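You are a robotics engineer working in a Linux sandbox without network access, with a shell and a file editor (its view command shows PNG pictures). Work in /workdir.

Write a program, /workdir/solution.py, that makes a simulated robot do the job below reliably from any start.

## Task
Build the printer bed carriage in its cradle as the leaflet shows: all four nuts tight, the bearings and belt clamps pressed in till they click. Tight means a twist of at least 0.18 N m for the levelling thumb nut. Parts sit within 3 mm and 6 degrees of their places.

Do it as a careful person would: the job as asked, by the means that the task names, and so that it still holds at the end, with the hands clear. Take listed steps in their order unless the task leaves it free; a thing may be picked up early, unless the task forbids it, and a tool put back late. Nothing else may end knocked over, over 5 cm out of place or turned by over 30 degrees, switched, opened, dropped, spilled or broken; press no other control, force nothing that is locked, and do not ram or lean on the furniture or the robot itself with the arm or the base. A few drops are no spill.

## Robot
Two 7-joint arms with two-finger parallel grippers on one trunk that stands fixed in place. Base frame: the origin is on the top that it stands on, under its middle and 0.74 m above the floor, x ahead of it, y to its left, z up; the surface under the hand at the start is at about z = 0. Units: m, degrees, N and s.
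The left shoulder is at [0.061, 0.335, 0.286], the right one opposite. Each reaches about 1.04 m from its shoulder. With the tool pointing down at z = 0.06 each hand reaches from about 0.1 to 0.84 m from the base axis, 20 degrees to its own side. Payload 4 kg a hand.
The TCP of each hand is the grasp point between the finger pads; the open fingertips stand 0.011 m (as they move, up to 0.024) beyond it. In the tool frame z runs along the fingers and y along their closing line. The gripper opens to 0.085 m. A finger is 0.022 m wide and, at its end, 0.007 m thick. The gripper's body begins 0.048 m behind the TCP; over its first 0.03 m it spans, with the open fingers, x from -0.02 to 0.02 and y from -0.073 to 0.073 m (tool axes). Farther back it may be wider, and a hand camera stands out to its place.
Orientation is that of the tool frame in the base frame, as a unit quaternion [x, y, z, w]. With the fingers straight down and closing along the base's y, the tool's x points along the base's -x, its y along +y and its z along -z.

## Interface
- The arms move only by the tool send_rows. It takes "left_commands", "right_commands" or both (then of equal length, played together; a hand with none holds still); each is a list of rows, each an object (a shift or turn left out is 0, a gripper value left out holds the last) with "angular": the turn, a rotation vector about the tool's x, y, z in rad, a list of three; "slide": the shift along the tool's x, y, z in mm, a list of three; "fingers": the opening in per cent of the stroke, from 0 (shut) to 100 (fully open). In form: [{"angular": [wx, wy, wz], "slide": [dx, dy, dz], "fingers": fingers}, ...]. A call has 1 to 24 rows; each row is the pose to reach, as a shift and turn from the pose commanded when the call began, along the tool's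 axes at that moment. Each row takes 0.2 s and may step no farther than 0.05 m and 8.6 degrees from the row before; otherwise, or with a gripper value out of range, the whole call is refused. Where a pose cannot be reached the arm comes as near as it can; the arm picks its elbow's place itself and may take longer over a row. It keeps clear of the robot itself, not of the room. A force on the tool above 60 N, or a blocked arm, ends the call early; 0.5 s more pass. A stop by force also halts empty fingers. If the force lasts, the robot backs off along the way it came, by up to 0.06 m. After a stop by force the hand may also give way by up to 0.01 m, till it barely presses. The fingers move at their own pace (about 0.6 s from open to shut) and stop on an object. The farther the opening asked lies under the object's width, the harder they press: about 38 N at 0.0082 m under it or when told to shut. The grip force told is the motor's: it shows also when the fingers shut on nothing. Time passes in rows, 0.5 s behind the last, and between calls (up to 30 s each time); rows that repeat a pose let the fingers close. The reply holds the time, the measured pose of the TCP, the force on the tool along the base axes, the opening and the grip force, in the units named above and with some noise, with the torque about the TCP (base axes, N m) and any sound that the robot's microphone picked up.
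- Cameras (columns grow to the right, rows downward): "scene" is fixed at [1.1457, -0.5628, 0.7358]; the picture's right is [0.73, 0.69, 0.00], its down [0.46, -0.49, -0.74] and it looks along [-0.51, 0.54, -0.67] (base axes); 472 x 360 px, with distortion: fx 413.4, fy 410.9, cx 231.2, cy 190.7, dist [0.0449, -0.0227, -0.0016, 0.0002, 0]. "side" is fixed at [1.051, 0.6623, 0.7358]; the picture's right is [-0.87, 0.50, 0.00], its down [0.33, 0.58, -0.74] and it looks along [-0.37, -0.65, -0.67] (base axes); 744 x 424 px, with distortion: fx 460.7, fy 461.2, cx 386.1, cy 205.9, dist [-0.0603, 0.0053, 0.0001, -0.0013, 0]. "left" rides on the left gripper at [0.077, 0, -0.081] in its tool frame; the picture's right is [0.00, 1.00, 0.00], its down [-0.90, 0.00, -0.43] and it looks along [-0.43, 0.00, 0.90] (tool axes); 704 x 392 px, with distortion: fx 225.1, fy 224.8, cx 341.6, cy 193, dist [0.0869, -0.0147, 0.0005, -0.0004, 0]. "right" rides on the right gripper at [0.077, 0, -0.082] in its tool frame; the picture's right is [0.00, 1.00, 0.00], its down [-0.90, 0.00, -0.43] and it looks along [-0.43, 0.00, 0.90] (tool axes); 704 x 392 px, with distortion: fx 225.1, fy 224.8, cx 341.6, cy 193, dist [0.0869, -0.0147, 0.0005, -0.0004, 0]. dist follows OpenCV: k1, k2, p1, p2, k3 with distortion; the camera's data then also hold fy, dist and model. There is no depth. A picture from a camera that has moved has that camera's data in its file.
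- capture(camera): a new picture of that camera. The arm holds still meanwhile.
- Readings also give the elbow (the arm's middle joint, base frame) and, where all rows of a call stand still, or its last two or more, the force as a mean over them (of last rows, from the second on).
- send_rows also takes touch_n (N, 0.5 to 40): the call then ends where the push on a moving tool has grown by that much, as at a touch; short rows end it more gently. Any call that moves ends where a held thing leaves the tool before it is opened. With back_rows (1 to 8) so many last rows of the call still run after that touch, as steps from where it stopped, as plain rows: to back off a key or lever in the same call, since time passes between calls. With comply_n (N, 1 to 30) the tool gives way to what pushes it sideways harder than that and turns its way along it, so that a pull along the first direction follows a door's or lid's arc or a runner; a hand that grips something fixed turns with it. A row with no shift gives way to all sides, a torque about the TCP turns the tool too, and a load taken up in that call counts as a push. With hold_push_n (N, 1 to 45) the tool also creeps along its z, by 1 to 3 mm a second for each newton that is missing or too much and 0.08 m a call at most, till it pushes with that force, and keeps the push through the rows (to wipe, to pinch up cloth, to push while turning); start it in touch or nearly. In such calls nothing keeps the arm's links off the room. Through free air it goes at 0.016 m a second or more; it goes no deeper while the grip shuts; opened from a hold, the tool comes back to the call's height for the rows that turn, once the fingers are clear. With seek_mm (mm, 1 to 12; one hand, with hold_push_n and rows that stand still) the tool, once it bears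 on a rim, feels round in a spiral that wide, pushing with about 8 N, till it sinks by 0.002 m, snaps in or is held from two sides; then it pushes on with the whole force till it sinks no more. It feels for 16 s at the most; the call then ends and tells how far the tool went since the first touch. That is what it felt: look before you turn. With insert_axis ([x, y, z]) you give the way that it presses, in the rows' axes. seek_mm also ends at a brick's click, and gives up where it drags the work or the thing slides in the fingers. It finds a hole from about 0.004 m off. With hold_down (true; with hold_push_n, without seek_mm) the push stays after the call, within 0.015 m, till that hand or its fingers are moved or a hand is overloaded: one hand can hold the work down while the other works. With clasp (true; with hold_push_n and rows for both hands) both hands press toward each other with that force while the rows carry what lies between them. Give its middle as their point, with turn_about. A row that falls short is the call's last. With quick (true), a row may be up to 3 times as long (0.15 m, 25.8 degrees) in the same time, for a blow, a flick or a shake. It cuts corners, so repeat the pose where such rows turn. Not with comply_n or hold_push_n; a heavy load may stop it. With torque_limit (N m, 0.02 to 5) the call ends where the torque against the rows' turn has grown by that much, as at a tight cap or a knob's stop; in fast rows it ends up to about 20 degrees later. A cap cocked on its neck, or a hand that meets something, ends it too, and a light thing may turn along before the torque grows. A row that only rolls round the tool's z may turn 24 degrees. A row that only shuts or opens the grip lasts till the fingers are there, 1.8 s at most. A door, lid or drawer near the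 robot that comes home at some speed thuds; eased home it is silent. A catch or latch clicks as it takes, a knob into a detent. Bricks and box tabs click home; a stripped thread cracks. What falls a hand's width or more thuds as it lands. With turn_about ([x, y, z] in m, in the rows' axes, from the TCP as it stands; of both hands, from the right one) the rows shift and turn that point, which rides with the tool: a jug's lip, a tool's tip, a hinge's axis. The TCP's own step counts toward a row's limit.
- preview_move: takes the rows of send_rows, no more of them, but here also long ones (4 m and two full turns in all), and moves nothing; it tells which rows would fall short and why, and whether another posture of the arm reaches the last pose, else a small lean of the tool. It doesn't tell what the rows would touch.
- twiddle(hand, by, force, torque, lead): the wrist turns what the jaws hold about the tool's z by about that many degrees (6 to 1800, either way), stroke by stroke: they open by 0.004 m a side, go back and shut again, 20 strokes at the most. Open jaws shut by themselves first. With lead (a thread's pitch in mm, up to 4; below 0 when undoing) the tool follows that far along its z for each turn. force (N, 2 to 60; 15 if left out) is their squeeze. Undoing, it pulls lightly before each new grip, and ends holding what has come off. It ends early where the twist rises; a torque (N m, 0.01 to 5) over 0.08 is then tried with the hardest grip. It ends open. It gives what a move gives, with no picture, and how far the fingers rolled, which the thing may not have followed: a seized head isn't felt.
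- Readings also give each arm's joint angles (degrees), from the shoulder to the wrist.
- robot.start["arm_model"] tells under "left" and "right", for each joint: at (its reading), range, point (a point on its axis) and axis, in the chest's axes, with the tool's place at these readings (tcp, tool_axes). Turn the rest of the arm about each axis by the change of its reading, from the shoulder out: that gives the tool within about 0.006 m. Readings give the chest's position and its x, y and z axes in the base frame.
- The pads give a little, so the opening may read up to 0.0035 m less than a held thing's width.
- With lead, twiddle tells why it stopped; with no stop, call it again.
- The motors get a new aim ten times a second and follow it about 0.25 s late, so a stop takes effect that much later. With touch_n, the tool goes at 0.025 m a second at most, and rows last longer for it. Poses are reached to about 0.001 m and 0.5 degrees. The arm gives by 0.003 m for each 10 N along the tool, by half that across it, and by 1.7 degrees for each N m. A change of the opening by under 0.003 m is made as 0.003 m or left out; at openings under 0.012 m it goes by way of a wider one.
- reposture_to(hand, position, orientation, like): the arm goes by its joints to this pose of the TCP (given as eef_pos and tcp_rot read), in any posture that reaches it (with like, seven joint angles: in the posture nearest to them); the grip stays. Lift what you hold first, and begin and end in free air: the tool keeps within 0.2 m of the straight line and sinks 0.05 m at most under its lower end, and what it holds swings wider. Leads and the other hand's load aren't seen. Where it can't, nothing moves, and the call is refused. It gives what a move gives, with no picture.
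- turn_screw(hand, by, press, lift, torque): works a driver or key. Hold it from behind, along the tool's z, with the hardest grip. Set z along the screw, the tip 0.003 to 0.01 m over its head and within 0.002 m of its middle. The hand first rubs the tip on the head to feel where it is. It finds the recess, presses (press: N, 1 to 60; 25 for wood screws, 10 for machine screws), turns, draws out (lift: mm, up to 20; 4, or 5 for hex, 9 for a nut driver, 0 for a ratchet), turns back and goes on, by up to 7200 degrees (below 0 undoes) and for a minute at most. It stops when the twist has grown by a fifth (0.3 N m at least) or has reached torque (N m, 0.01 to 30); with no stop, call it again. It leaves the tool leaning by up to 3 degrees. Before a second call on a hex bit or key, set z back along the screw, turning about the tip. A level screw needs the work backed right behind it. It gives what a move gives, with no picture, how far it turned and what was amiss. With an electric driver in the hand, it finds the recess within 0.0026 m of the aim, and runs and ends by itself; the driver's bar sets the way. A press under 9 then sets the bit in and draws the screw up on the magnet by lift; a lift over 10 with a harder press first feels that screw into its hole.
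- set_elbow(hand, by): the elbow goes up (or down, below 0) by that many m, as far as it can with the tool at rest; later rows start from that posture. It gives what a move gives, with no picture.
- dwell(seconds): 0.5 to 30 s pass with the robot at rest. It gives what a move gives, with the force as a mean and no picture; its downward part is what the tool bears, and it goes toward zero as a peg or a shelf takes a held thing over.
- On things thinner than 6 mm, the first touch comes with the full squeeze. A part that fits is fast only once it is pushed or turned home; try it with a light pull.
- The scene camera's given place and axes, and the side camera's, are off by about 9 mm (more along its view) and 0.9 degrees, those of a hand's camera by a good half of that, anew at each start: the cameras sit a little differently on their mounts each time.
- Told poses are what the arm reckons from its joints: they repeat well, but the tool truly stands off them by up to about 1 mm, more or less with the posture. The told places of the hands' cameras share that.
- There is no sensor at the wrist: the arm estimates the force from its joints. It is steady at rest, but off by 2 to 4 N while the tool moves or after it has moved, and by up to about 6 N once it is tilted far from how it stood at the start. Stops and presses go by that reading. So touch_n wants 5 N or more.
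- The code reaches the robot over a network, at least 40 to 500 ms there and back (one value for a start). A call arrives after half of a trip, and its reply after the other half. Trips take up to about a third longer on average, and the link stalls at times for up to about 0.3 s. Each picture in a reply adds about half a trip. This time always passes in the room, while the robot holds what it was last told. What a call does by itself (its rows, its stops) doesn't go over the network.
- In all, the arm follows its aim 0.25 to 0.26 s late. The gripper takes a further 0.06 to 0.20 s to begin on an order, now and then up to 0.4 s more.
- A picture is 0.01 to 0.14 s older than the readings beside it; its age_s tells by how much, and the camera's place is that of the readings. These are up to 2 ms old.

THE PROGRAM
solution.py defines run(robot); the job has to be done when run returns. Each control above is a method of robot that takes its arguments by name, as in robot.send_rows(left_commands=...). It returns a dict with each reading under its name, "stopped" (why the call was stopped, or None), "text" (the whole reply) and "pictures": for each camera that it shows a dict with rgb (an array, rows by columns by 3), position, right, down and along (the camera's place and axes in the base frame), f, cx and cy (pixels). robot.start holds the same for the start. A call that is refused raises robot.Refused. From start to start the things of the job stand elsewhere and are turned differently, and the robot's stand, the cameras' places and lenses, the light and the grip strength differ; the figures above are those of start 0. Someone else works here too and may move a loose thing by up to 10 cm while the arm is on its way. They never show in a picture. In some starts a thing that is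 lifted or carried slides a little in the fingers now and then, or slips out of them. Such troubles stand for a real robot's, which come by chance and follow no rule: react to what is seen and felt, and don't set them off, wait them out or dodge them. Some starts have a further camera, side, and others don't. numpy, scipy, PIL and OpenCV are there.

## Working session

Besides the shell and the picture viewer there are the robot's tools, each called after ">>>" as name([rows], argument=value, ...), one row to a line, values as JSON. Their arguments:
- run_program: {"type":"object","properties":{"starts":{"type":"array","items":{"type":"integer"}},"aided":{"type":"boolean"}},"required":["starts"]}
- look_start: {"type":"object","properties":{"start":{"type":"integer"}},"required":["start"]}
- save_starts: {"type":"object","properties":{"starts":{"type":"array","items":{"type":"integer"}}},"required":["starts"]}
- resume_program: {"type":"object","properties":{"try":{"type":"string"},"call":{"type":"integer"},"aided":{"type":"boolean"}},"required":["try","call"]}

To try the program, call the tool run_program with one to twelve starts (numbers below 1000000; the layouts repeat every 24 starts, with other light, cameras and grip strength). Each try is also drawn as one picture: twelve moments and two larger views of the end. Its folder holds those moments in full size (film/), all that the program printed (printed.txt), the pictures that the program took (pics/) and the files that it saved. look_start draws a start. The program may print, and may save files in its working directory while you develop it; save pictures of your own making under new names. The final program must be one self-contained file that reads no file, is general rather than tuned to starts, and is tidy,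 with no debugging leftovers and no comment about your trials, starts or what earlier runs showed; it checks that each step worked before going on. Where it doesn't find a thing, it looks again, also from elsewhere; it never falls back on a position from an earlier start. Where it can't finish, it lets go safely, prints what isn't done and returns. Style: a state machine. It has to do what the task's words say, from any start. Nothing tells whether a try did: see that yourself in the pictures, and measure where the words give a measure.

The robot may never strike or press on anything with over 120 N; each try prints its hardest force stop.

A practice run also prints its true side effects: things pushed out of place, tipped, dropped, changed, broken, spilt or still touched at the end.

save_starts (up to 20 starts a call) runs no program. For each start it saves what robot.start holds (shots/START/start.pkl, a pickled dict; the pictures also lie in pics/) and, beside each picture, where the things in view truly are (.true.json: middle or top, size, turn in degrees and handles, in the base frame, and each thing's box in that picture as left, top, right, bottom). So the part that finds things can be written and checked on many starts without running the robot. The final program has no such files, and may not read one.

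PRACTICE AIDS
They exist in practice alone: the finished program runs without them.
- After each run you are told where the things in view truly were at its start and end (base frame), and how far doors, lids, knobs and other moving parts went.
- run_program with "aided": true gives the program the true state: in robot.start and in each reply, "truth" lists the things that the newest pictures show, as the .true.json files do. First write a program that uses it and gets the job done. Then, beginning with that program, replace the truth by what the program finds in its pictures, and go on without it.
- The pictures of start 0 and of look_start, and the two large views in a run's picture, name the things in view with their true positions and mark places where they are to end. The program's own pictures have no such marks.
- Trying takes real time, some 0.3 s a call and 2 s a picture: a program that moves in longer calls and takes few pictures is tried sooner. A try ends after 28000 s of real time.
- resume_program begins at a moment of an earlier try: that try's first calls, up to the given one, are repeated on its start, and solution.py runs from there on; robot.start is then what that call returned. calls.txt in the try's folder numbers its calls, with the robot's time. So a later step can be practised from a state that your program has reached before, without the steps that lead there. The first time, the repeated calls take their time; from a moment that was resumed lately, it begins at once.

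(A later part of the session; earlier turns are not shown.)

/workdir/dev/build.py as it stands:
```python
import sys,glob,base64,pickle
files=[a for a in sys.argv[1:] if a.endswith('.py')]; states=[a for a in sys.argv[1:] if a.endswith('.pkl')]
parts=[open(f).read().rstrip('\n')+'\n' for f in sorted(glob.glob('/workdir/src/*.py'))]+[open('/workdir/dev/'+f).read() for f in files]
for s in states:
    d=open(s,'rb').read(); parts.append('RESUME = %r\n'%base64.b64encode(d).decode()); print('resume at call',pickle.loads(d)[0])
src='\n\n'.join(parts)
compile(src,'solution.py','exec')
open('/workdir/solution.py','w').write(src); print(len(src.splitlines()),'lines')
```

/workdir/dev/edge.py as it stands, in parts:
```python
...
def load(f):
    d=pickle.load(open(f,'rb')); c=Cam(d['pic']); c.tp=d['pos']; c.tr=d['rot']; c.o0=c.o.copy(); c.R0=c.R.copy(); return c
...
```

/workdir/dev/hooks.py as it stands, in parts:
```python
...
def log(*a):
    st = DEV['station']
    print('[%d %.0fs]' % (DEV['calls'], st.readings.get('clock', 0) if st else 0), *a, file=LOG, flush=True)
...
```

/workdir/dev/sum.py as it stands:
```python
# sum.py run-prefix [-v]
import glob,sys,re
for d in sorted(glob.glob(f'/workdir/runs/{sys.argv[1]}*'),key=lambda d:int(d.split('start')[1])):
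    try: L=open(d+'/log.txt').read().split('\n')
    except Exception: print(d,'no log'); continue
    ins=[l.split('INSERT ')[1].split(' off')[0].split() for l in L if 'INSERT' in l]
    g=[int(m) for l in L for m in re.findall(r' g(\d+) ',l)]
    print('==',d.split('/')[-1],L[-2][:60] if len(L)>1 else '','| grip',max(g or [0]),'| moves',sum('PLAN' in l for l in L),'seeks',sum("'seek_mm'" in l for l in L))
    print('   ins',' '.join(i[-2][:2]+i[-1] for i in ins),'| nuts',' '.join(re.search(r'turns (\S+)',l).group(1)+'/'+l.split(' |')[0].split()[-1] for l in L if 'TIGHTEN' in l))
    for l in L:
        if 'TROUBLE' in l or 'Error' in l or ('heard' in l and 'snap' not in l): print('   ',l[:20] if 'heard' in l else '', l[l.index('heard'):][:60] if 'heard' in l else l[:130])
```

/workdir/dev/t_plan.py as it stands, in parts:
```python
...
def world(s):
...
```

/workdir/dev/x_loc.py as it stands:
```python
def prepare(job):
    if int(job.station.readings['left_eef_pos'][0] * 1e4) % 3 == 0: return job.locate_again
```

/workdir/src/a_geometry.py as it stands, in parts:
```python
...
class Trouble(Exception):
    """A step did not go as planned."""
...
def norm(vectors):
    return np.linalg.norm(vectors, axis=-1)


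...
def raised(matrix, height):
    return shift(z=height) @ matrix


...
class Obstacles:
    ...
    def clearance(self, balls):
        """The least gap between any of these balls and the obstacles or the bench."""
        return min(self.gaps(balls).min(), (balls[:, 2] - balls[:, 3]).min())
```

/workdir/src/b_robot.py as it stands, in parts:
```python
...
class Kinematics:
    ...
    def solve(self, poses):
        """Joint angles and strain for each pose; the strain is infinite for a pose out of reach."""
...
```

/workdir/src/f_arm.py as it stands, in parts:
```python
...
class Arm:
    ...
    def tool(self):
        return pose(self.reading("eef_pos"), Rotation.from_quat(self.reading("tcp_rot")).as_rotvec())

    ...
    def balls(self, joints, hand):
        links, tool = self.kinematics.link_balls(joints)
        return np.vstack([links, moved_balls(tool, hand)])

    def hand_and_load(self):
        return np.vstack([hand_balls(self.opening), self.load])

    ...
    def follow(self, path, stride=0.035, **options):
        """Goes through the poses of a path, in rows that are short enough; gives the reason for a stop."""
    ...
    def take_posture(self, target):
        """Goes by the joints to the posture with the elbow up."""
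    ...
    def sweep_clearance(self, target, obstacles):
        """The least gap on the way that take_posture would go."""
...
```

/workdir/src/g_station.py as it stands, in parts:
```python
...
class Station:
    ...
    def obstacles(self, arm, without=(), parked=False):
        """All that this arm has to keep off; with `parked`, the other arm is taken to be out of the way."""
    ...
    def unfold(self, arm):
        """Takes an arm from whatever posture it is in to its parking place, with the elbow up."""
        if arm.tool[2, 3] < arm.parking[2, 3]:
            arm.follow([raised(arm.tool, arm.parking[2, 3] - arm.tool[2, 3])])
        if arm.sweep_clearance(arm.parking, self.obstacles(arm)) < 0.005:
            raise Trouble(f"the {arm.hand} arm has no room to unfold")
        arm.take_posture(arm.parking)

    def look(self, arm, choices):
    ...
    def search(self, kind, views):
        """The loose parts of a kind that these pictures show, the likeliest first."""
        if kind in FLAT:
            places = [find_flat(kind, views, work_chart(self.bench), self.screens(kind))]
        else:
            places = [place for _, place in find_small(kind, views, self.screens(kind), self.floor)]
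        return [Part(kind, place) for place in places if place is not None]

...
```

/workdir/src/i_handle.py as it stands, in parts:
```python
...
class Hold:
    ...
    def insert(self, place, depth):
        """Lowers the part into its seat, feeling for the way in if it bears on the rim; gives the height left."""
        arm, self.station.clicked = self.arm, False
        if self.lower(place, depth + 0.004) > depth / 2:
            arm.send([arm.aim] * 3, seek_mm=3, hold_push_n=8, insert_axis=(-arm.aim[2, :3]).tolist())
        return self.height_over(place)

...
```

```bash
cd /workdir && python3 - <<'E'
def sub(f,a,b,n=1):
    s=open(f).read(); assert s.count(a)>=1,(f,a); open(f,'w').write(s.replace(a,b) if n==0 else s.replace(a,b,n))
sub('src/g_station.py','''        if arm.tool[2, 3] < arm.parking[2, 3]:
            arm.follow([raised(arm.tool, arm.parking[2, 3] - arm.tool[2, 3])])
        if arm.sweep_clearance(arm.parking, self.obstacles(arm)) < 0.005:
            raise Trouble(f"the {arm.hand} arm has no room to unfold")
        arm.take_posture(arm.parking)
''','''        for lift in (0.0, 0.06, 0.12):
            target = raised(arm.parking, lift)
            if arm.tool[2, 3] < target[2, 3]:
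                arm.follow([raised(arm.tool, target[2, 3] - arm.tool[2, 3])])
            if arm.sweep_clearance(target, self.obstacles(arm)) > 0.005:
                arm.take_posture(target)
                return
        raise Trouble(f"the {arm.hand} arm has no room to unfold")
''')
E
cd dev; python3 /tmp/t.py; cat > /tmp/t2.py <<'E'
import sys; sys.path.insert(0,'/workdir/dev'); sys.argv=sys.argv[:1]
from t_sim import *
import t_sim
for s in range(24):
    w=world(s); w.parts=[]; w.leaflet=None; o=[]
    for arm in w.arms:
        first,last=arm.joints,arm.kinematics.solve(arm.parking)[0][0]; hand=arm.hand_and_load()
        B=[arm.balls(first+t*(last-first),hand) for t in np.linspace(0,1,20)]
        room=w.obstacles(arm)
        o.append('%s z0 %.0f minz %.0f gap %.0f'%(arm.hand[0],arm.tool[2,3]*1e3,min((b[:,2]-b[:,3]).min() for b in B)*1e3,min(room.clearance(b) for b in B)*1e3))
    print(s,o)
E
python3 /tmp/t2.py
```

```text
0 the right arm has no room to unfold; 1 the right arm has no room to unfold; 2 the left arm has no room to unfold; 3 the right arm has no room to unfold; 4 [3, 3] False; 5 [3, 3] False; 6 the left arm has no room to unfold; 7 [3, 3] False; 8 [3, 3] True; 9 the left arm has no room to unfold; 10 the right arm has no room to unfold; 11 [3, 3] False; 12 the left arm has no room to unfold; 13 [3, 3] False; 14 the right arm has no room to unfold; 15 the right arm has no room to unfold; 16 [3, 3] False; 17 [3, 3] False; 18 the right arm has no room to unfold; 19 the right arm has no room to unfold; 20 [3, 3] False; 21 [3, 3] True; 22 the right arm has no room to unfold; 23 [3, 3] False; 0 ['l z0 291 minz 280 gap 96', 'r z0 274 minz 234 gap 89']
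1 ['l z0 349 minz 320 gap 50', 'r z0 282 minz 231 gap 24']
2 ['l z0 269 minz 258 gap 92', 'r z0 239 minz 228 gap 86']
3 ['l z0 254 minz 244 gap 58', 'r z0 259 minz 219 gap 61']
4 ['l z0 337 minz 284 gap 39', 'r z0 305 minz 293 gap 59']
5 ['l z0 338 minz 320 gap 52', 'r z0 311 minz 293 gap 65']
6 ['l z0 261 minz 247 gap 89', 'r z0 342 minz 317 gap 99']
7 ['l z0 319 minz 307 gap 37', 'r z0 238 minz 228 gap 63']
8 ['l z0 307 minz 296 gap 89', 'r z0 293 minz 253 gap 77']
9 ['l z0 249 minz 234 gap 58', 'r z0 312 minz 301 gap 97']
10 ['l z0 276 minz 265 gap 42', 'r z0 251 minz 241 gap 89']
11 ['l z0 316 minz 306 gap 99', 'r z0 334 minz 313 gap 98']
12 ['l z0 260 minz 250 gap 93', 'r z0 340 minz 316 gap 98']
13 ['l z0 305 minz 294 gap 47', 'r z0 325 minz 288 gap 93']
14 ['l z0 252 minz 242 gap 56', 'r z0 248 minz 236 gap 93']
15 ['l z0 273 minz 262 gap 81', 'r z0 269 minz 242 gap 86']
16 ['l z0 287 minz 276 gap 53', 'r z0 293 minz 271 gap 78']
17 ['l z0 302 minz 291 gap 45', 'r z0 314 minz 268 gap 75']
18 ['l z0 317 minz 298 gap 63', 'r z0 255 minz 244 gap 60']
19 ['l z0 329 minz 318 gap 49', 'r z0 246 minz 207 gap 47']
20 ['l z0 343 minz 319 gap 54', 'r z0 311 minz 279 gap 77']
21 ['l z0 245 minz 235 gap 90', 'r z0 320 minz 305 gap 98']
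22 ['l z0 334 minz 313 gap 90', 'r z0 257 minz 233 gap 74']
23 ['l z0 314 minz 294 gap 55', 'r z0 325 minz 308 gap 93']
```

```bash
cd /workdir && python3 -c "
import pickle
print([s for s in range(24) if int(pickle.load(open(f'shots/{s}/start.pkl','rb'))['left_eef_pos'][0]*1e4)%3==0])"; python3 dev/build.py hooks.py x_job.py x_loc.py
```

```text
[1, 2, 3, 8, 14, 15, 18, 21]
1908 lines
```

>>> run_program(starts=[9,10,11,12,13,14,15,16,17,18], aided=true)

```text
start 9: the program ran to its end; ended at 2994 s after 1326 calls; force stops 0; side effects: bc clamp1 is still touched; picture: runs/023_start9/film.png
truly, at the start (base frame, m): heated bed middle [0.783, -0.279, 0.017], turned 11.0 degrees; levelling spring middle [0.726, -0.131, 0.01], turned -30.0 degrees; levelling spring middle [0.575, -0.079, 0.01], turned 13.0 degrees; levelling spring middle [0.494, -0.008, 0.01], turned 163.0 degrees; levelling spring middle [0.493, 0.151, 0.01], turned -23.0 degrees; carriage plate middle [0.744, 0.405, 0.009], turned -81.0 degrees; levelling thumb nut middle [0.582, 0.226, 0.007], turned -171.0 degrees; levelling thumb nut middle [0.562, 0.003, 0.007], turned -155.0 degrees; levelling thumb nut middle [0.663, 0.551, 0.007], turned -91.0 degrees; levelling thumb nut middle [0.534, 0.344, 0.007], turned 169.0 degrees; linear bearing middle [0.877, -0.111, 0.008], turned -34.0 degrees; belt clamp middle [0.663, 0.211, 0.008], turned -45.0 degrees; linear bearing middle [0.522, 0.204, 0.008], turned 128.0 degrees; belt clamp middle [0.712, 0.26, 0.008], turned -108.0 degrees; leaflet middle [0.351, 0.0, 0.133], turned 91.0 degrees; small stock carton middle [0.31, 0.47, 0.045], turned 90.0 degrees
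truly, at the end (base frame, m): heated bed middle [0.745, 0.096, 0.034], turned -81.0 degrees; levelling spring middle [0.697, 0.002, 0.024], turned -51.0 degrees; levelling spring middle [0.794, 0.19, 0.035], turned 9.0 degrees; levelling spring middle [0.821, 0.022, 0.03], turned 106.0 degrees; levelling spring middle [0.669, 0.169, 0.029], turned -106.0 degrees; carriage plate middle [0.745, 0.095, 0.048], turned -81.0 degrees; levelling thumb nut middle [0.792, 0.189, 0.056], turned -123.0 degrees; levelling thumb nut middle [0.82, 0.021, 0.051], turned 66.0 degrees; levelling thumb nut middle [0.696, 0.001, 0.045], turned -55.0 degrees; levelling thumb nut middle [0.668, 0.169, 0.049], turned 134.0 degrees; linear bearing middle [0.788, 0.102, 0.057], turned -81.0 degrees; belt clamp middle [0.541, 0.011, 0.01], turned -118.0 degrees; linear bearing middle [0.701, 0.088, 0.052], turned -81.0 degrees; belt clamp middle [0.743, 0.048, 0.066], turned -89.0 degrees; bearing rest middle [0.555, -0.145, 0.006], turned 90.0 degrees; leaflet middle [0.351, 0.0, 0.133], turned 91.0 degrees
too many

start 10: the program ran to its end; ended at 2326 s after 1017 calls; force stops 0; side effects: none; picture: runs/023_start10/film.png
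truly, at the start (base frame, m): heated bed middle [0.74, -0.341, 0.017], turned -1.0 degrees; levelling spring middle [0.521, -0.108, 0.01], turned -70.0 degrees; levelling spring middle [0.439, -0.116, 0.01], turned 74.0 degrees; levelling spring middle [0.803, -0.19, 0.01], turned 105.0 degrees; levelling spring middle [0.518, -0.454, 0.01], turned -6.0 degrees; carriage plate middle [0.73, 0.262, 0.009], turned -56.0 degrees; levelling thumb nut middle [0.548, 0.15, 0.007], turned -7.0 degrees; levelling thumb nut middle [0.663, 0.095, 0.007], turned -60.0 degrees; levelling thumb nut middle [0.477, 0.36, 0.007], turned -108.0 degrees; levelling thumb nut middle [0.54, 0.328, 0.007], turned -6.0 degrees; linear bearing middle [0.744, -0.056, 0.018], turned 82.0 degrees; belt clamp middle [0.438, 0.041, 0.008], turned 122.0 degrees; linear bearing middle [0.49, -0.204, 0.008], turned -16.0 degrees; belt clamp middle [0.749, 0.094, 0.008], turned -64.0 degrees; bearing rest middle [0.505, -0.295, 0.006], turned 90.0 degrees; leaflet middle [0.294, -0.149, 0.133], turned 89.0 degrees
truly, at the end (base frame, m): heated bed middle [0.69, -0.08, 0.027], turned 89.0 degrees; levelling spring middle [0.628, 0.005, 0.023], turned 23.0 degrees; levelling spring middle [0.627, -0.165, 0.023], turned 41.0 degrees; levelling spring middle [0.753, -0.166, 0.023], turned 59.0 degrees; levelling spring middle [0.754, 0.005, 0.023], turned 114.0 degrees; carriage plate middle [0.69, -0.081, 0.042], turned -91.0 degrees; levelling thumb nut middle [0.752, -0.165, 0.043], turned 10.0 degrees; levelling thumb nut middle [0.626, -0.164, 0.043], turned -24.0 degrees; levelling thumb nut middle [0.628, 0.006, 0.043], turned -73.0 degrees; levelling thumb nut middle [0.754, 0.005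, 0.043], turned 14.0 degrees; linear bearing middle [0.646, -0.08, 0.048], turned 89.0 degrees; belt clamp middle [0.69, -0.104, 0.047], turned -90.0 degrees; linear bearing middle [0.734, -0.081, 0.048], turned -90.0 degrees; belt clamp middle [0.69, -0.058, 0.047], turned -91.0 degrees; small stock carton middle [0.26, 0.56, 0.045], turned 87.0 degrees; tapered face pane middle [0.568, 0.726, 0.08], turned 86.0 degrees
The bed carriage is built.

start 11: the program ran to its end; ended at 2243 s after 1125 calls; force stops 0; side effects: none; picture: runs/023_start11/film.png
truly, at the start (base frame, m): heated bed middle [0.769, -0.197, 0.017], turned 176.0 degrees; levelling spring middle [0.556, -0.358, 0.01], turned -149.0 degrees; levelling spring middle [0.753, -0.058, 0.01], turned -152.0 degrees; levelling spring middle [0.692, -0.318, 0.01], turned 153.0 degrees; levelling spring middle [0.538, -0.052, 0.01], turned -71.0 degrees; carriage plate middle [0.572, 0.551, 0.009], turned 148.0 degrees; levelling thumb nut middle [0.435, 0.271, 0.007], turned 109.0 degrees; levelling thumb nut middle [0.817, 0.469, 0.007], turned -27.0 degrees; levelling thumb nut middle [0.762, 0.244, 0.007], turned 116.0 degrees; levelling thumb nut middle [0.549, 0.392, 0.007], turned -123.0 degrees; linear bearing middle [0.623, 0.24, 0.008], turned 152.0 degrees; belt clamp middle [0.578, 0.103, 0.008], turned 161.0 degrees; linear bearing middle [0.442, 0.095, 0.008], turned 23.0 degrees; belt clamp middle [0.571, 0.038, 0.008], turned -95.0 degrees; leaflet middle [0.293, 0.077, 0.133], turned 90.0 degrees; bearing rest middle [0.505, -0.145, 0.006], turned 90.0 degrees
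truly, at the end (base frame, m): heated bed middle [0.69, 0.07, 0.027], turned -91.0 degrees; levelling spring middle [0.751, -0.016, 0.023], turned -46.0 degrees; levelling spring middle [0.755, 0.154, 0.023], turned 178.0 degrees; levelling spring middle [0.626, -0.014, 0.023], turned -128.0 degrees; levelling spring middle [0.628, 0.155, 0.023], turned 173.0 degrees; carriage plate middle [0.691, 0.07, 0.042], turned 89.0 degrees; levelling thumb nut middle [0.628, 0.156, 0.043], turned -8.0 degrees; levelling thumb nut middle [0.754, 0.154, 0.043], turned -42.0 degrees; levelling thumb nut middle [0.626, -0.014, 0.043], turned 49.0 degrees; levelling thumb nut middle [0.752, -0.016, 0.043], turned -120.0 degrees; linear bearing middle [0.647, 0.07, 0.048], turned 89.0 degrees; belt clamp middle [0.69, 0.047, 0.047], turned -91.0 degrees; linear bearing middle [0.735, 0.069, 0.048], turned 89.0 degrees; belt clamp middle [0.691, 0.093, 0.047], turned 89.0 degrees; small stock carton middle [0.26, 0.47, 0.045], turned 90.0 degrees; small stock carton middle [0.26, 0.71, 0.045], turned 87.0 degrees
The bed carriage is built.

start 12: the program ran to its end; ended at 2312 s after 1037 calls; force stops 0; side effects: none; picture: runs/023_start12/film.png
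truly, at the start (base frame, m): heated bed middle [0.746, -0.2, 0.017], turned 102.0 degrees; levelling spring middle [0.573, -0.002, 0.01], turned -172.0 degrees; levelling spring middle [0.742, -0.054, 0.01], turned 41.0 degrees; levelling spring middle [0.706, -0.36, 0.01], turned -116.0 degrees; levelling spring middle [0.564, -0.21, 0.01], turned -167.0 degrees; carriage plate middle [0.735, 0.473, 0.009], turned -96.0 degrees; levelling thumb nut middle [0.752, 0.315, 0.007], turned -80.0 degrees; levelling thumb nut middle [0.488, 0.301, 0.007], turned -163.0 degrees; levelling thumb nut middle [0.53, 0.501, 0.007], turned -85.0 degrees; levelling thumb nut middle [0.637, 0.305, 0.007], turned -130.0 degrees; linear bearing middle [0.566, 0.033, 0.008], turned -171.0 degrees; belt clamp middle [0.57, 0.198, 0.008], turned 27.0 degrees; linear bearing middle [0.639, 0.1, 0.018], turned 100.0 degrees; belt clamp middle [0.466, 0.428, 0.008], turned -71.0 degrees; leaflet middle [0.312, 0.07, 0.133], turned 90.0 degrees; bearing rest middle [0.505, -0.095, 0.006], turned 90.0 degrees
truly, at the end (base frame, m): heated bed middle [0.69, 0.12, 0.027], turned 89.0 degrees; levelling spring middle [0.627, 0.205, 0.023], turned 96.0 degrees; levelling spring middle [0.626, 0.036, 0.023], turned -3.0 degrees; levelling spring middle [0.754, 0.205, 0.023], turned -26.0 degrees; carriage plate middle [0.691, 0.121, 0.042], turned -91.0 degrees; levelling thumb nut middle [0.626, 0.035, 0.043], turned -139.0 degrees; levelling thumb nut middle [0.752, 0.034, 0.043], turned -129.0 degrees; levelling thumb nut middle [0.628, 0.205, 0.043], turned -127.0 degrees; levelling thumb nut middle [0.754, 0.204, 0.043], turned 163.0 degrees; linear bearing middle [0.735, 0.12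, 0.048], turned -91.0 degrees; belt clamp middle [0.691, 0.144, 0.047], turned 89.0 degrees; linear bearing middle [0.647, 0.121, 0.048], turned 89.0 degrees; belt clamp middle [0.69, 0.098, 0.047], turned -91.0 degrees; small stock carton middle [0.26, 0.52, 0.045], turned 90.0 degrees; small stock carton middle [0.26, 0.76, 0.045], turned 87.0 degrees
The bed carriage is built.

start 13: the program ran to its end; ended at 2149 s after 1055 calls; force stops 0; side effects: none; picture: runs/023_start13/film.png
truly, at the start (base frame, m): heated bed middle [0.734, -0.333, 0.017], turned 0.0 degrees; levelling spring middle [0.472, -0.234, 0.01], turned 130.0 degrees; levelling spring middle [0.539, -0.153, 0.01], turned -149.0 degrees; levelling spring middle [0.823, -0.115, 0.01], turned -70.0 degrees; levelling spring middle [0.582, -0.375, 0.01], turned 82.0 degrees; carriage plate middle [0.753, 0.178, 0.009], turned 146.0 degrees; levelling thumb nut middle [0.658, 0.34, 0.007], turned -22.0 degrees; levelling thumb nut middle [0.479, -0.023, 0.007], turned 51.0 degrees; levelling thumb nut middle [0.559, 0.233, 0.007], turned -122.0 degrees; levelling thumb nut middle [0.544, 0.105, 0.007], turned 95.0 degrees; linear bearing middle [0.669, -0.476, 0.008], turned 153.0 degrees; belt clamp middle [0.573, -0.104, 0.008], turned 82.0 degrees; linear bearing middle [0.567, -0.235, 0.008], turned -161.0 degrees; belt clamp middle [0.557, 0.018, 0.008], turned -19.0 degrees; leaflet middle [0.307, -0.16, 0.133], turned 89.0 degrees; bearing rest middle [0.505, -0.295, 0.006], turned 90.0 degrees
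truly, at the end (base frame, m): heated bed middle [0.689, -0.081, 0.027], turned -90.0 degrees; levelling spring middle [0.627, -0.167, 0.023], turned 43.0 degrees; levelling spring middle [0.627, 0.004, 0.023], turned 75.0 degrees; levelling spring middle [0.753, -0.166, 0.023], turned -127.0 degrees; levelling spring middle [0.753, 0.005, 0.023], turned -22.0 degrees; carriage plate middle [0.69, -0.081, 0.042], turned 90.0 degrees; levelling thumb nut middle [0.626, -0.166, 0.043], turned -32.0 degrees; levelling thumb nut middle [0.752, -0.166, 0.043], turned -33.0 degrees; levelling thumb nut middle [0.626, 0.004, 0.043], turned -176.0 degrees; levelling thumb nut middle [0.752, 0.004, 0.043], turned 144.0 degrees; linear bearing middle [0.646, -0.08, 0.048], turned -91.0 degrees; belt clamp middle [0.69, -0.058, 0.047], turned -90.0 degrees; linear bearing middle [0.734, -0.081, 0.048], turned 90.0 degrees; belt clamp middle [0.689, -0.104, 0.047], turned -91.0 degrees; small stock carton middle [0.26, 0.56, 0.045], turned 87.0 degrees; tapered face pane middle [0.568, 0.726, 0.08], turned 86.0 degrees
The bed carriage is built.

start 14: the program ran to its end; ended at 2524 s after 1157 calls; force stops 0; side effects: none; picture: runs/023_start14/film.png
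truly, at the start (base frame, m): heated bed middle [0.705, -0.277, 0.017], turned -158.0 degrees; levelling spring middle [0.507, -0.319, 0.01], turned 69.0 degrees; levelling spring middle [0.526, -0.434, 0.01], turned 159.0 degrees; levelling spring middle [0.558, 0.072, 0.01], turned -149.0 degrees; levelling spring middle [0.602, -0.421, 0.01], turned -53.0 degrees; carriage plate middle [0.766, 0.293, 0.009], turned 176.0 degrees; levelling thumb nut middle [0.628, 0.161, 0.007], turned -118.0 degrees; levelling thumb nut middle [0.488, 0.194, 0.007], turned -157.0 degrees; levelling thumb nut middle [0.396, 0.241, 0.007], turned -164.0 degrees; levelling thumb nut middle [0.526, 0.122, 0.007], turned 12.0 degrees; linear bearing middle [0.499, -0.137, 0.008], turned 117.0 degrees; belt clamp middle [0.413, 0.294, 0.008], turned -89.0 degrees; linear bearing middle [0.611, -0.489, 0.008], turned 12.0 degrees; belt clamp middle [0.532, 0.262, 0.008], turned -137.0 degrees; bearing rest middle [0.505, -0.245, 0.006], turned 90.0 degrees; leaflet middle [0.298, -0.078, 0.133], turned 89.0 degrees
truly, at the end (base frame, m): heated bed middle [0.69, -0.03, 0.027], turned -91.0 degrees; levelling spring middle [0.753, -0.115, 0.023], turned -6.0 degrees; levelling spring middle [0.626, -0.115, 0.023], turned 85.0 degrees; levelling spring middle [0.629, 0.056, 0.023], turned 120.0 degrees; levelling spring middle [0.754, 0.055, 0.023], turned -45.0 degrees; carriage plate middle [0.69, -0.03, 0.042], turned 89.0 degrees; levelling thumb nut middle [0.626, -0.114, 0.043], turned 175.0 degrees; levelling thumb nut middle [0.628, 0.056, 0.043], turned -156.0 degrees; levelling thumb nut middle [0.754, 0.054, 0.043], turned -59.0 degrees; levelling thumb nut middle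 [0.752, -0.116, 0.043], turned 10.0 degrees; linear bearing middle [0.646, -0.029, 0.048], turned 89.0 degrees; belt clamp middle [0.691, -0.007, 0.047], turned -91.0 degrees; linear bearing middle [0.734, -0.03, 0.048], turned 89.0 degrees; belt clamp middle [0.69, -0.053, 0.047], turned 89.0 degrees; small stock carton middle [0.26, 0.61, 0.045], turned 87.0 degrees; small stock carton middle [0.26, 0.37, 0.045], turned 90.0 degrees
The bed carriage is built.

start 15: the program ran to its end; ended at 2843 s after 1331 calls; force stops 0; side effects: none; picture: runs/023_start15/film.png
truly, at the start (base frame, m): heated bed middle [0.77, -0.295, 0.017], turned -95.0 degrees; levelling spring middle [0.671, -0.123, 0.01], turned 154.0 degrees; levelling spring middle [0.543, -0.009, 0.01], turned 32.0 degrees; levelling spring middle [0.59, -0.253, 0.01], turned -103.0 degrees; levelling spring middle [0.745, -0.136, 0.01], turned 127.0 degrees; carriage plate middle [0.721, 0.254, 0.009], turned 106.0 degrees; levelling thumb nut middle [0.454, -0.081, 0.007], turned -130.0 degrees; levelling thumb nut middle [0.657, 0.413, 0.007], turned -152.0 degrees; levelling thumb nut middle [0.568, 0.12, 0.007], turned -119.0 degrees; levelling thumb nut middle [0.502, 0.28, 0.007], turned -34.0 degrees; linear bearing middle [0.547, -0.309, 0.008], turned -37.0 degrees; belt clamp middle [0.436, 0.265, 0.008], turned 1.0 degrees; linear bearing middle [0.716, 0.03, 0.018], turned 66.0 degrees; belt clamp middle [0.477, 0.068, 0.008], turned -114.0 degrees; leaflet middle [0.302, 0.003, 0.133], turned 91.0 degrees; bearing rest middle [0.505, -0.195, 0.006], turned 90.0 degrees
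truly, at the end (base frame, m): heated bed middle [0.69, 0.02, 0.027], turned -91.0 degrees; levelling spring middle [0.627, -0.065, 0.023], turned 93.0 degrees; levelling spring middle [0.628, 0.105, 0.023], turned -58.0 degrees; levelling spring middle [0.755, 0.103, 0.023], turned -117.0 degrees; levelling spring middle [0.753, -0.067, 0.023], turned 127.0 degrees; carriage plate middle [0.69, 0.019, 0.042], turned 89.0 degrees; levelling thumb nut middle [0.754, 0.104, 0.043], turned -40.0 degrees; levelling thumb nut middle [0.626, -0.065, 0.043], turned -150.0 degrees; levelling thumb nut middle [0.752, -0.066, 0.043], turned -120.0 degrees; levelling thumb nut middle [0.628, 0.105, 0.043], turned -127.0 degrees; linear bearing middle [0.646, 0.02, 0.048], turned -91.0 degrees; belt clamp middle [0.69, -0.004, 0.047], turned -91.0 degrees; linear bearing middle [0.734, 0.018, 0.048], turned 89.0 degrees; belt clamp middle [0.691, 0.042, 0.047], turned -91.0 degrees; small stock carton middle [0.26, 0.66, 0.045], turned 87.0 degrees; small stock carton middle [0.26, 0.42, 0.045], turned 90.0 degrees
The bed carriage is built.

start 16: the program ran to its end; ended at 2216 s after 1005 calls; force stops 0; side effects: none; picture: runs/023_start16/film.png
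truly, at the start (base frame, m): heated bed middle [0.709, -0.363, 0.017], turned 78.0 degrees; levelling spring middle [0.523, -0.289, 0.01], turned 95.0 degrees; levelling spring middle [0.536, -0.245, 0.01], turned -131.0 degrees; levelling spring middle [0.752, -0.045, 0.01], turned 88.0 degrees; levelling spring middle [0.524, -0.198, 0.01], turned -67.0 degrees; carriage plate middle [0.668, 0.233, 0.009], turned 18.0 degrees; levelling thumb nut middle [0.494, 0.141, 0.007], turned 35.0 degrees; levelling thumb nut middle [0.501, 0.423, 0.007], turned 68.0 degrees; levelling thumb nut middle [0.442, 0.337, 0.007], turned 52.0 degrees; levelling thumb nut middle [0.57, 0.394, 0.007], turned -11.0 degrees; linear bearing middle [0.472, 0.048, 0.008], turned 149.0 degrees; belt clamp middle [0.43, 0.255, 0.008], turned -108.0 degrees; linear bearing middle [0.42, -0.415, 0.008], turned 137.0 degrees; belt clamp middle [0.436, -0.068, 0.008], turned -127.0 degrees; bearing rest middle [0.455, -0.245, 0.006], turned 90.0 degrees; leaflet middle [0.241, 0.006, 0.133], turned 91.0 degrees
truly, at the end (base frame, m): heated bed middle [0.64, -0.03, 0.027], turned 89.0 degrees; levelling spring middle [0.704, 0.054, 0.023], turned 33.0 degrees; levelling spring middle [0.578, 0.056, 0.023], turned 166.0 degrees; levelling spring middle [0.702, -0.115, 0.023], turned 25.0 degrees; levelling spring middle [0.575, -0.114, 0.023], turned -132.0 degrees; carriage plate middle [0.639, -0.03, 0.042], turned 89.0 degrees; levelling thumb nut middle [0.702, -0.116, 0.043], turned 56.0 degrees; levelling thumb nut middle [0.704, 0.054, 0.043], turned -49.0 degrees; levelling thumb nut middle [0.578, 0.055, 0.043], turned 92.0 degrees; levelling thumb nut middle [0.576, -0.115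, 0.043], turned -110.0 degrees; linear bearing middle [0.595, -0.029, 0.048], turned -91.0 degrees; belt clamp middle [0.64, -0.007, 0.047], turned -90.0 degrees; linear bearing middle [0.683, -0.03, 0.048], turned 89.0 degrees; belt clamp middle [0.639, -0.053, 0.047], turned 89.0 degrees; small stock carton middle [0.21, 0.61, 0.045], turned 87.0 degrees; small stock carton middle [0.21, 0.37, 0.045], turned 90.0 degrees
The bed carriage is built.

start 17: the program ran to its end; ended at 2226 s after 963 calls; force stops 0; side effects: none; picture: runs/023_start17/film.png
truly, at the start (base frame, m): heated bed middle [0.71, -0.448, 0.017], turned 90.0 degrees; levelling spring middle [0.544, -0.372, 0.01], turned -158.0 degrees; levelling spring middle [0.586, -0.266, 0.01], turned 1.0 degrees; levelling spring middle [0.528, -0.205, 0.01], turned -91.0 degrees; levelling spring middle [0.309, -0.413, 0.01], turned 158.0 degrees; carriage plate middle [0.629, 0.175, 0.009], turned 12.0 degrees; levelling thumb nut middle [0.489, -0.032, 0.007], turned -72.0 degrees; levelling thumb nut middle [0.454, 0.025, 0.007], turned -36.0 degrees; levelling thumb nut middle [0.392, 0.124, 0.007], turned 133.0 degrees; levelling thumb nut middle [0.478, 0.225, 0.007], turned 32.0 degrees; linear bearing middle [0.778, -0.221, 0.008], turned 79.0 degrees; belt clamp middle [0.388, 0.044, 0.008], turned 170.0 degrees; linear bearing middle [0.447, -0.134, 0.008], turned 103.0 degrees; belt clamp middle [0.591, 0.313, 0.008], turned 14.0 degrees; bearing rest middle [0.455, -0.345, 0.006], turned 90.0 degrees; leaflet middle [0.243, -0.129, 0.133], turned 90.0 degrees
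truly, at the end (base frame, m): heated bed middle [0.64, -0.13, 0.027], turned 89.0 degrees; levelling spring middle [0.701, -0.216, 0.023], turned 130.0 degrees; levelling spring middle [0.705, -0.046, 0.023], turned -91.0 degrees; levelling spring middle [0.579, -0.045, 0.023], turned -149.0 degrees; levelling spring middle [0.576, -0.215, 0.023], turned 80.0 degrees; carriage plate middle [0.64, -0.131, 0.042], turned 89.0 degrees; levelling thumb nut middle [0.702, -0.216, 0.043], turned -96.0 degrees; levelling thumb nut middle [0.704, -0.046, 0.043], turned -117.0 degrees; levelling thumb nut middle [0.578, -0.044, 0.043], turned -177.0 degrees; levelling thumb nut middle [0.576, -0.214, 0.043], turned -90.0 degrees; linear bearing middle [0.684, -0.131, 0.048], turned 89.0 degrees; belt clamp middle [0.641, -0.108, 0.047], turned -91.0 degrees; linear bearing middle [0.596, -0.13, 0.048], turned 89.0 degrees; belt clamp middle [0.64, -0.154, 0.047], turned 89.0 degrees; tapered face pane middle [0.518, 0.676, 0.08], turned 86.0 degrees; small stock carton middle [0.21, 0.51, 0.045], turned 87.0 degrees
The bed carriage is built.

start 18: the program ran to its end; ended at 2487 s after 1081 calls; force stops 0; side effects: none; picture: runs/023_start18/film.png
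truly, at the start (base frame, m): heated bed middle [0.726, -0.258, 0.017], turned -167.0 degrees; levelling spring middle [0.566, -0.322, 0.01], turned -110.0 degrees; levelling spring middle [0.569, -0.251, 0.01], turned 80.0 degrees; levelling spring middle [0.624, 0.047, 0.01], turned 97.0 degrees; levelling spring middle [0.521, 0.051, 0.01], turned 6.0 degrees; carriage plate middle [0.77, 0.286, 0.009], turned -149.0 degrees; levelling thumb nut middle [0.616, -0.001, 0.007], turned 112.0 degrees; levelling thumb nut middle [0.429, 0.306, 0.007], turned -177.0 degrees; levelling thumb nut middle [0.517, 0.268, 0.007], turned 96.0 degrees; levelling thumb nut middle [0.613, 0.517, 0.007], turned 6.0 degrees; linear bearing middle [0.55, 0.189, 0.008], turned -166.0 degrees; belt clamp middle [0.568, 0.306, 0.008], turned -43.0 degrees; linear bearing middle [0.543, -0.392, 0.008], turned 64.0 degrees; belt clamp middle [0.521, 0.106, 0.008], turned -172.0 degrees; bearing rest middle [0.555, -0.195, 0.006], turned 90.0 degrees; leaflet middle [0.342, -0.008, 0.133], turned 88.0 degrees
truly, at the end (base frame, m): heated bed middle [0.74, 0.02, 0.027], turned -90.0 degrees; levelling spring middle [0.802, -0.066, 0.023], turned -49.0 degrees; levelling spring middle [0.804, 0.104, 0.023], turned 109.0 degrees; levelling spring middle [0.677, -0.064, 0.023], turned 18.0 degrees; levelling spring middle [0.678, 0.104, 0.023], turned -85.0 degrees; carriage plate middle [0.741, 0.02, 0.042], turned -90.0 degrees; levelling thumb nut middle [0.802, -0.065, 0.043], turned 135.0 degrees; levelling thumb nut middle [0.677, 0.105, 0.043], turned 95.0 degrees; levelling thumb nut middle [0.803, 0.105, 0.043], turned -9.0 degrees; levelling thumb nut middle [0.676,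 -0.065, 0.043], turned -6.0 degrees; linear bearing middle [0.785, 0.02, 0.048], turned -90.0 degrees; belt clamp middle [0.741, 0.043, 0.047], turned 90.0 degrees; linear bearing middle [0.697, 0.02, 0.048], turned 90.0 degrees; belt clamp middle [0.74, -0.003, 0.047], turned -90.0 degrees; small stock carton middle [0.31, 0.66, 0.045], turned 87.0 degrees; small stock carton middle [0.31, 0.42, 0.045], turned 90.0 degrees
The bed carriage is built.
```

```bash
cd /workdir; python3 dev/sum.py 023 | cut -c1-200; cat > dev/slips.py <<'E'
import re,glob,sys
import numpy as np
for f in sorted(glob.glob(f'/workdir/runs/{sys.argv[1]}*/log.txt')):
    for l in open(f):
        if ' sight ' in l and 'true-seat (' in l:
            m=re.search(r'true-seat \(array\(\[(.*?)\]\), (\d+)',l)
            if not m: continue
            v=np.array([float(x) for x in m.group(1).split(',')]); t=int(m.group(2))
            if np.linalg.norm(v[:2])>2.8 or abs(v[2])>1.8 or 3<t<87: print(f.split('/')[-2],l.strip()[:170].replace('array',''))
E
python3 dev/slips.py 023
```

```text
== 023_start9 [1326 2993s] END rss 255 cpu 50 | grip 36 | moves 24 seeks 0
   ins be-0.2 sp-0.1 sp0.1 sp-0.4 sp0.0 pl0.1 nu0.1 nu0.5 nu0.3 nu0.0 be-0.5 be2.8 | nuts 7.0/42 7.0/30 7.0/21 7.0/38
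     [915 2079s] TROUBLE the left arm did not arrive: it fell short
     [1017 2305s] TROUBLE the carriage plate is not where it should be
     [1067 2413s] TROUBLE the fingers met something beside the belt clamp
     [1105 2498s] TROUBLE the fingers met something beside the belt clamp
     [1209 2720s] TROUBLE the carriage plate is not where it should be
     [1267 2853s] TROUBLE the carriage plate is not where it should be
     [1326 2993s] TROUBLE the carriage plate is not where it should be
== 023_start10 [1017 2326s] END rss 225 cpu 28 | grip 30 | moves 18 seeks 0
   ins be0.2 sp-0.2 sp0.1 sp-0.3 sp0.0 pl0.4 nu-0.1 nu-0.3 nu-0.4 nu0.1 be-0.2 be-0.1 cl1.3 cl1.4 | nuts 7.0/22 7.0/31 7.0/30 7.0/38
== 023_start11 [1125 2243s] END rss 254 cpu 37 | grip 35 | moves 20 seeks 1
   ins be0.4 sp-0.2 sp-0.5 sp-0.1 sp0.5 pl0.5 nu0.2 nu0.0 nu-0.3 nu-0.0 be-0.0 be-0.1 cl1.3 cl-0.8 | nuts 7.0/38 7.0/17 9.0/31 7.0/33
     [819 1655s] TROUBLE the linear bearing is not where it should be
     [939 1885s] TROUBLE the fingers met something beside the belt clamp
== 023_start12 [1037 2312s] END rss 230 cpu 31 | grip 34 | moves 19 seeks 1
   ins be-0.0 sp-0.3 sp-0.2 sp0.1 sp-0.3 pl0.6 nu0.2 nu0.2 nu-0.6 nu0.5 be-0.4 be0.0 cl0.9 cl1.3 | nuts 7.0/20 7.0/32 7.0/24 7.0/36
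== 023_start13 [1055 2149s] END rss 255 cpu 38 | grip 35 | moves 20 seeks 1
   ins be-0.2 sp0.2 sp0.1 sp-0.0 sp1.2 pl1.2 nu-0.0 nu0.3 nu0.9 nu0.5 be0.1 be-0.1 cl1.5 cl0.9 | nuts 7.0/29 7.0/31 7.0/31 7.0/12
     [128 224s] TROUBLE the right arm did not arrive: stopped in row 15 (right hand): the held thing left the tool; the commanded pose 
     [671 1352s] TROUBLE the fingers missed the thumb nut
== 023_start14 [1157 2524s] END rss 303 cpu 37 | grip 38 | moves 21 seeks 0
   ins be-0.1 sp-0.0 sp0.1 sp-0.1 sp0.9 pl1.0 nu0.3 nu0.2 nu0.1 nu-0.1 be-0.5 be0.1 cl1.2 cl1.5 | nuts 7.0/33 7.0/30 7.0/42 7.0/43
     [194 401s] TROUBLE the right arm did not arrive: stopped in row 23 (right hand): the held thing left the tool; the commanded pose 
     [482 1001s] TROUBLE the fingers missed the thumb nut
== 023_start15 [1331 2842s] END rss 250 cpu 44 | grip 38 | moves 22 seeks 0
   ins be0.1 sp-0.4 sp0.1 sp0.1 sp0.2 pl0.6 nu-0.0 nu0.2 nu0.0 nu0.1 be-0.1 be0.1 cl1.4 cl1.1 | nuts 7.0/41 9.0/25 7.0/24 7.0/13
     [319 633s] TROUBLE the thumb nut is not where it should be
     [993 2137s] TROUBLE the carriage plate is not where it should be
     [1048 2251s] TROUBLE the carriage plate is not where it should be
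== 023_start16 [1005 2216s] END rss 233 cpu 30 | grip 28 | moves 19 seeks 0
   ins be-0.3 sp-0.0 sp-0.3 sp-0.6 sp-0.6 pl0.7 nu0.4 nu0.5 nu0.3 nu-0.1 be0.1 be-0.4 cl1.2 cl2.4 | nuts 7.0/32 7.0/31 7.0/22 7.0/24
== 023_start17 [963 2226s] END rss 234 cpu 27 | grip 43 | moves 17 seeks 0
   ins be0.1 sp-0.4 sp0.2 sp0.1 sp0.5 pl0.4 nu0.4 nu-0.4 nu0.3 nu0.3 be0.3 be-0.0 cl0.8 cl1.2 | nuts 7.0/30 7.0/23 7.0/29 7.0/54
== 023_start18 [1081 2486s] END rss 231 cpu 29 | grip 38 | moves 17 seeks 2
   ins be-0.4 sp-0.3 sp-0.1 sp0.1 sp-0.7 pl0.2 nu-0.0 nu0.1 nu-0.0 nu-0.6 be-0.1 be-0.3 cl1.2 cl-0.1 | nuts 7.0/39 7.0/12 7.0/40 7.0/34
023_start11 [1020 2047s] sight belt clamp sup 0.88 n 23 slip (0.5 0.2 0.2 | -0.4 -2.2 0.1) true-seat (([-1.26, -3.18, -1.08]), 2)
023_start11 [1084 2166s] sight belt clamp sup 0.97 n 33 slip (-0.7 -0.1 0.9 | 0.1 0.3 0.0) true-seat (([-0.9 , -1.08, -2.65]), 1)
023_start13 [247 439s] sight carriage plate sup 0.86 n 642 slip (-0.1 0.0 0.1 | 0.1 -0.0 0.1) true-seat (([-0.2 ,  1.1 , -1.84]), 0)
023_start13 [1015 2065s] sight belt clamp sup 0.96 n 26 slip (0.7 0.2 0.8 | -0.2 1.8 -0.1) true-seat (([-0.03, -1.61, -3.19]), 0)
023_start15 [1044 2243s] sight linear bearing sup 0.59 n 13 slip (1.9 -0.1 1.0 | 0.2 -3.6 -0.1) true-seat (([-3.6 , -0.2 ,  0.51]), 0)
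023_start15 [1048 2251s] sight linear bearing sup 0.86 n 19 slip (0.4 0.1 0.2 | -0.6 -3.5 -0.7) true-seat (([-0.03, -4.56,  0.7 ]), 1)
023_start15 [1052 2259s] sight linear bearing sup 0.64 n 14 slip (0.2 0.0 0.2 | -0.1 -1.0 -0.1) true-seat (([-3.68,  0.  , -0.46]), 1)
023_start18 [970 2243s] sight belt clamp sup 0.93 n 25 slip (-2.3 0.0 0.3 | -0.0 5.4 0.0) true-seat (([0.48, 0.39, 1.85]), 1)
```

```bash
cd /workdir
awk '/^\[(89[0-9]|9[0-2][0-9]) /' runs/023_start9/log.txt | cut -c1-230
```

```text
[890 2014s] send_rows right 7 {'touch_n': 12} [ 871.7 -117.5   41.8] F [-2.9 -0.4  0.6] T [ 0.24 -0.47 -0.08] w53.1 g0  
[891 2016s] send_rows right 2  [ 871.9 -117.9   41.7] F [-2.4 -0.8 -0.5] T [ 0.41 -0.62 -0.21] w53.1 g0  
[892 2018s] send_rows right 6 {'touch_n': 6} [ 872.  -117.4   30.2] F [-1.  -0.2  0.3] T [ 0.12 -0.34 -0.04] w53.1 g0  
[893 2020s] send_rows right 1  [ 871.9 -117.5   30.3] F [-1.1 -0.3  0.3] T [ 0.12 -0.34 -0.03] w45.3 g34  
[895 2021s] view 69 right
[895 2021s] sight linear bearing sup 0.61 n 39 slip (-3.3 -0.0 0.1 | -0.0 9.8 0.1) true-seat (array([-0.82, -0.03,  0.49]), 1)
[896 2023s] send_rows right 4  [ 872.1 -118.    50.3] F [-1.4  1.1 -0.6] T [ 0.08 -0.43 -0.41] w45.3 g35  
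[897 2029s] send_rows right 24  [787.6 -32.7 139. ] F [-1.9  1.8  0.5] T [-0.25 -0.42 -0.21] w45.3 g35  
[898 2032s] send_rows right 12  [776.5  69.2  86.7] F [-2.9  1.1  1.8] T [ 0.03 -0.21  0.03] w45.3 g35  
[900 2034s] view 70 right
[900 2034s] sight linear bearing sup 0.42 n 27 slip (-0.7 -0.0 -0.7 | 0.7 -4.9 -0.8) true-seat (array([-0.66, -0.07,  0.3 ]), 1)
[900 2034s] measure carriage plate sup 0.89 n 196 moved (0.3 0.5 0.0 | -0.0 -0.0 -0.1) mid [740.71  70.04  42.  ] yaw -90.7 truth ([0.741, 0.07, 0.042], -91.0, 0)
[901 2036s] send_rows right 2 {'touch_n': 12} [776.5  70.1  81.3] F [-3.   1.3  0.8] T [ 0.1  -0.37 -0.01] w45.3 g34  
[902 2037s] send_rows right 2  [776.4  70.   80.9] F [-3.5  1.6  2.3] T [ 0.08 -0.2  -0.03] w45.3 g35  
[903 2038s] send_rows right 2  [776.4  69.7  81.1] F [-3.1  0.9  0.9] T [ 0.12 -0.27  0.07] w45.3 g35  
[904 2041s] send_rows right 9 {'touch_n': 6} [776.8  69.5  73.1] F [-3.   0.3  2.5] T [ 0.16 -0.29  0.12] w45.3 g34 stopped in row 9 (right hand): the force on the tool changed by as much as was asked; the commanded pose now l {'s
[904 2041s] INSERT linear bearing 2.8 off [ 0.25 -0.16]
[905 2042s] send_rows right 1  [776.7  69.4  72.9] F [-3.2  0.1  1.8] T [ 0.17 -0.26  0.22] w54.1 g0  
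[906 2045s] send_rows right 7  [759.   69.8 112.9] F [-1.3 -0.9  0.7] T [ 0.26 -0.25  0.04] w54.1 g0  
[906 2045s] CHECKPOINT c0906 906
[906 2045s] STATE press_in linear bearing
[907 2051s] send_rows right 24  [ 630.4 -477.7  255.3] F [-0.5  0.6  2.2] T [0.16 0.21 0.06] w54.1 g0  
[908 2055s] send_rows right 17  [ 391.6 -561.3  331.6] F [-2.   0.4  1.9] T [ 0.31 -0.34 -0.21] w54.1 g0  
[909 2059s] reposture_to right   [ 387.5 -559.7  330. ] F [-2.6  0.6  0.6] T [-0.09 -0.29 -0.17] w54.1 g0  
[910 2060s] send_rows left 1  [387.4 559.  330.5] F [1.3 0.7 1. ] T [-0.14 -0.11 -0.02] w0.0 g28  
[911 2066s] send_rows left 24  [731.8 314.6 195.6] F [-0.2  0.6  0.8] T [-0.16  0.02 -0.13] w0.0 g28  
[912 2070s] send_rows left 12  [786.2  70.4 102.4] F [0.3 0.2 0.9] T [-0.16 -0.05 -0.16] w0.0 g28  
[913 2072s] send_rows left 2  [786.1  69.7  86.8] F [0.1 1.4 1.6] T [-0.36  0.02 -0.23] w0.0 g28  
[914 2077s] send_rows left 23 {'touch_n': 24} [796.3  69.9  62.4] F [ 8.9  1.8 17.2] T [-0.37  0.02  0.02] w0.0 g25  {'heard': 'snap'}
[915 2079s] send_rows left 6  [782.7  70.3  95.6] F [10.7  0.8  1.9] T [-0.31 -0.13 -0.16] w0.0 g25  
[915 2079s] TROUBLE the left arm did not arrive: it fell short
[915 2079s] STATE recover linear bearing
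[915 2079s] STATE survey linear bearing
[916 2084s] send_rows left 19  [711.4 369.3 224.1] F [0.4 0.9 1. ] T [-0.35  0.01 -0.1 ] w0.0 g28  
[918 2085s] view 71 left
[919 2089s] send_rows left 13  [504.7 369.4 227.3] F [0.5 0.6 0.3] T [-0.33 -0.03 -0.14] w0.0 g29  
[920 2091s] reposture_to left   [504.3 370.7 227.3] F [0.1 0.5 1. ] T [-0.32 -0.06 -0.23] w0.0 g28  
[922 2092s] view 72 left
[923 2097s] send_rows left 15  [387.6 559.4 330.2] F [0.9 0.8 1.2] T [-0.19 -0.18  0.02] w0.0 g28  
[924 2099s] reposture_to left   [387.7 559.2 330. ] F [0.1 0.5 1.4] T [-0.17 -0.22 -0.08] w0.0 g28  
[925 2104s] send_rows right 24  [ 705.9 -251.7  231. ] F [-0.8 -1.3  1.7] T [ 0.19 -0.06  0.19] w54.1 g0  
[926 2106s] send_rows right 2  [ 713.6 -230.2  226.7] F [-2.3  1.2  1.6] T [-0.18 -0.43 -0.06] w54.1 g0  
[928 2107s] view 73 right
[929 2111s] send_rows right 13  [ 503.4 -229.9  227.5] F [-2.5  0.5  0.1] T [ 0.19 -0.34 -0.1 ] w54.1 g0  
```

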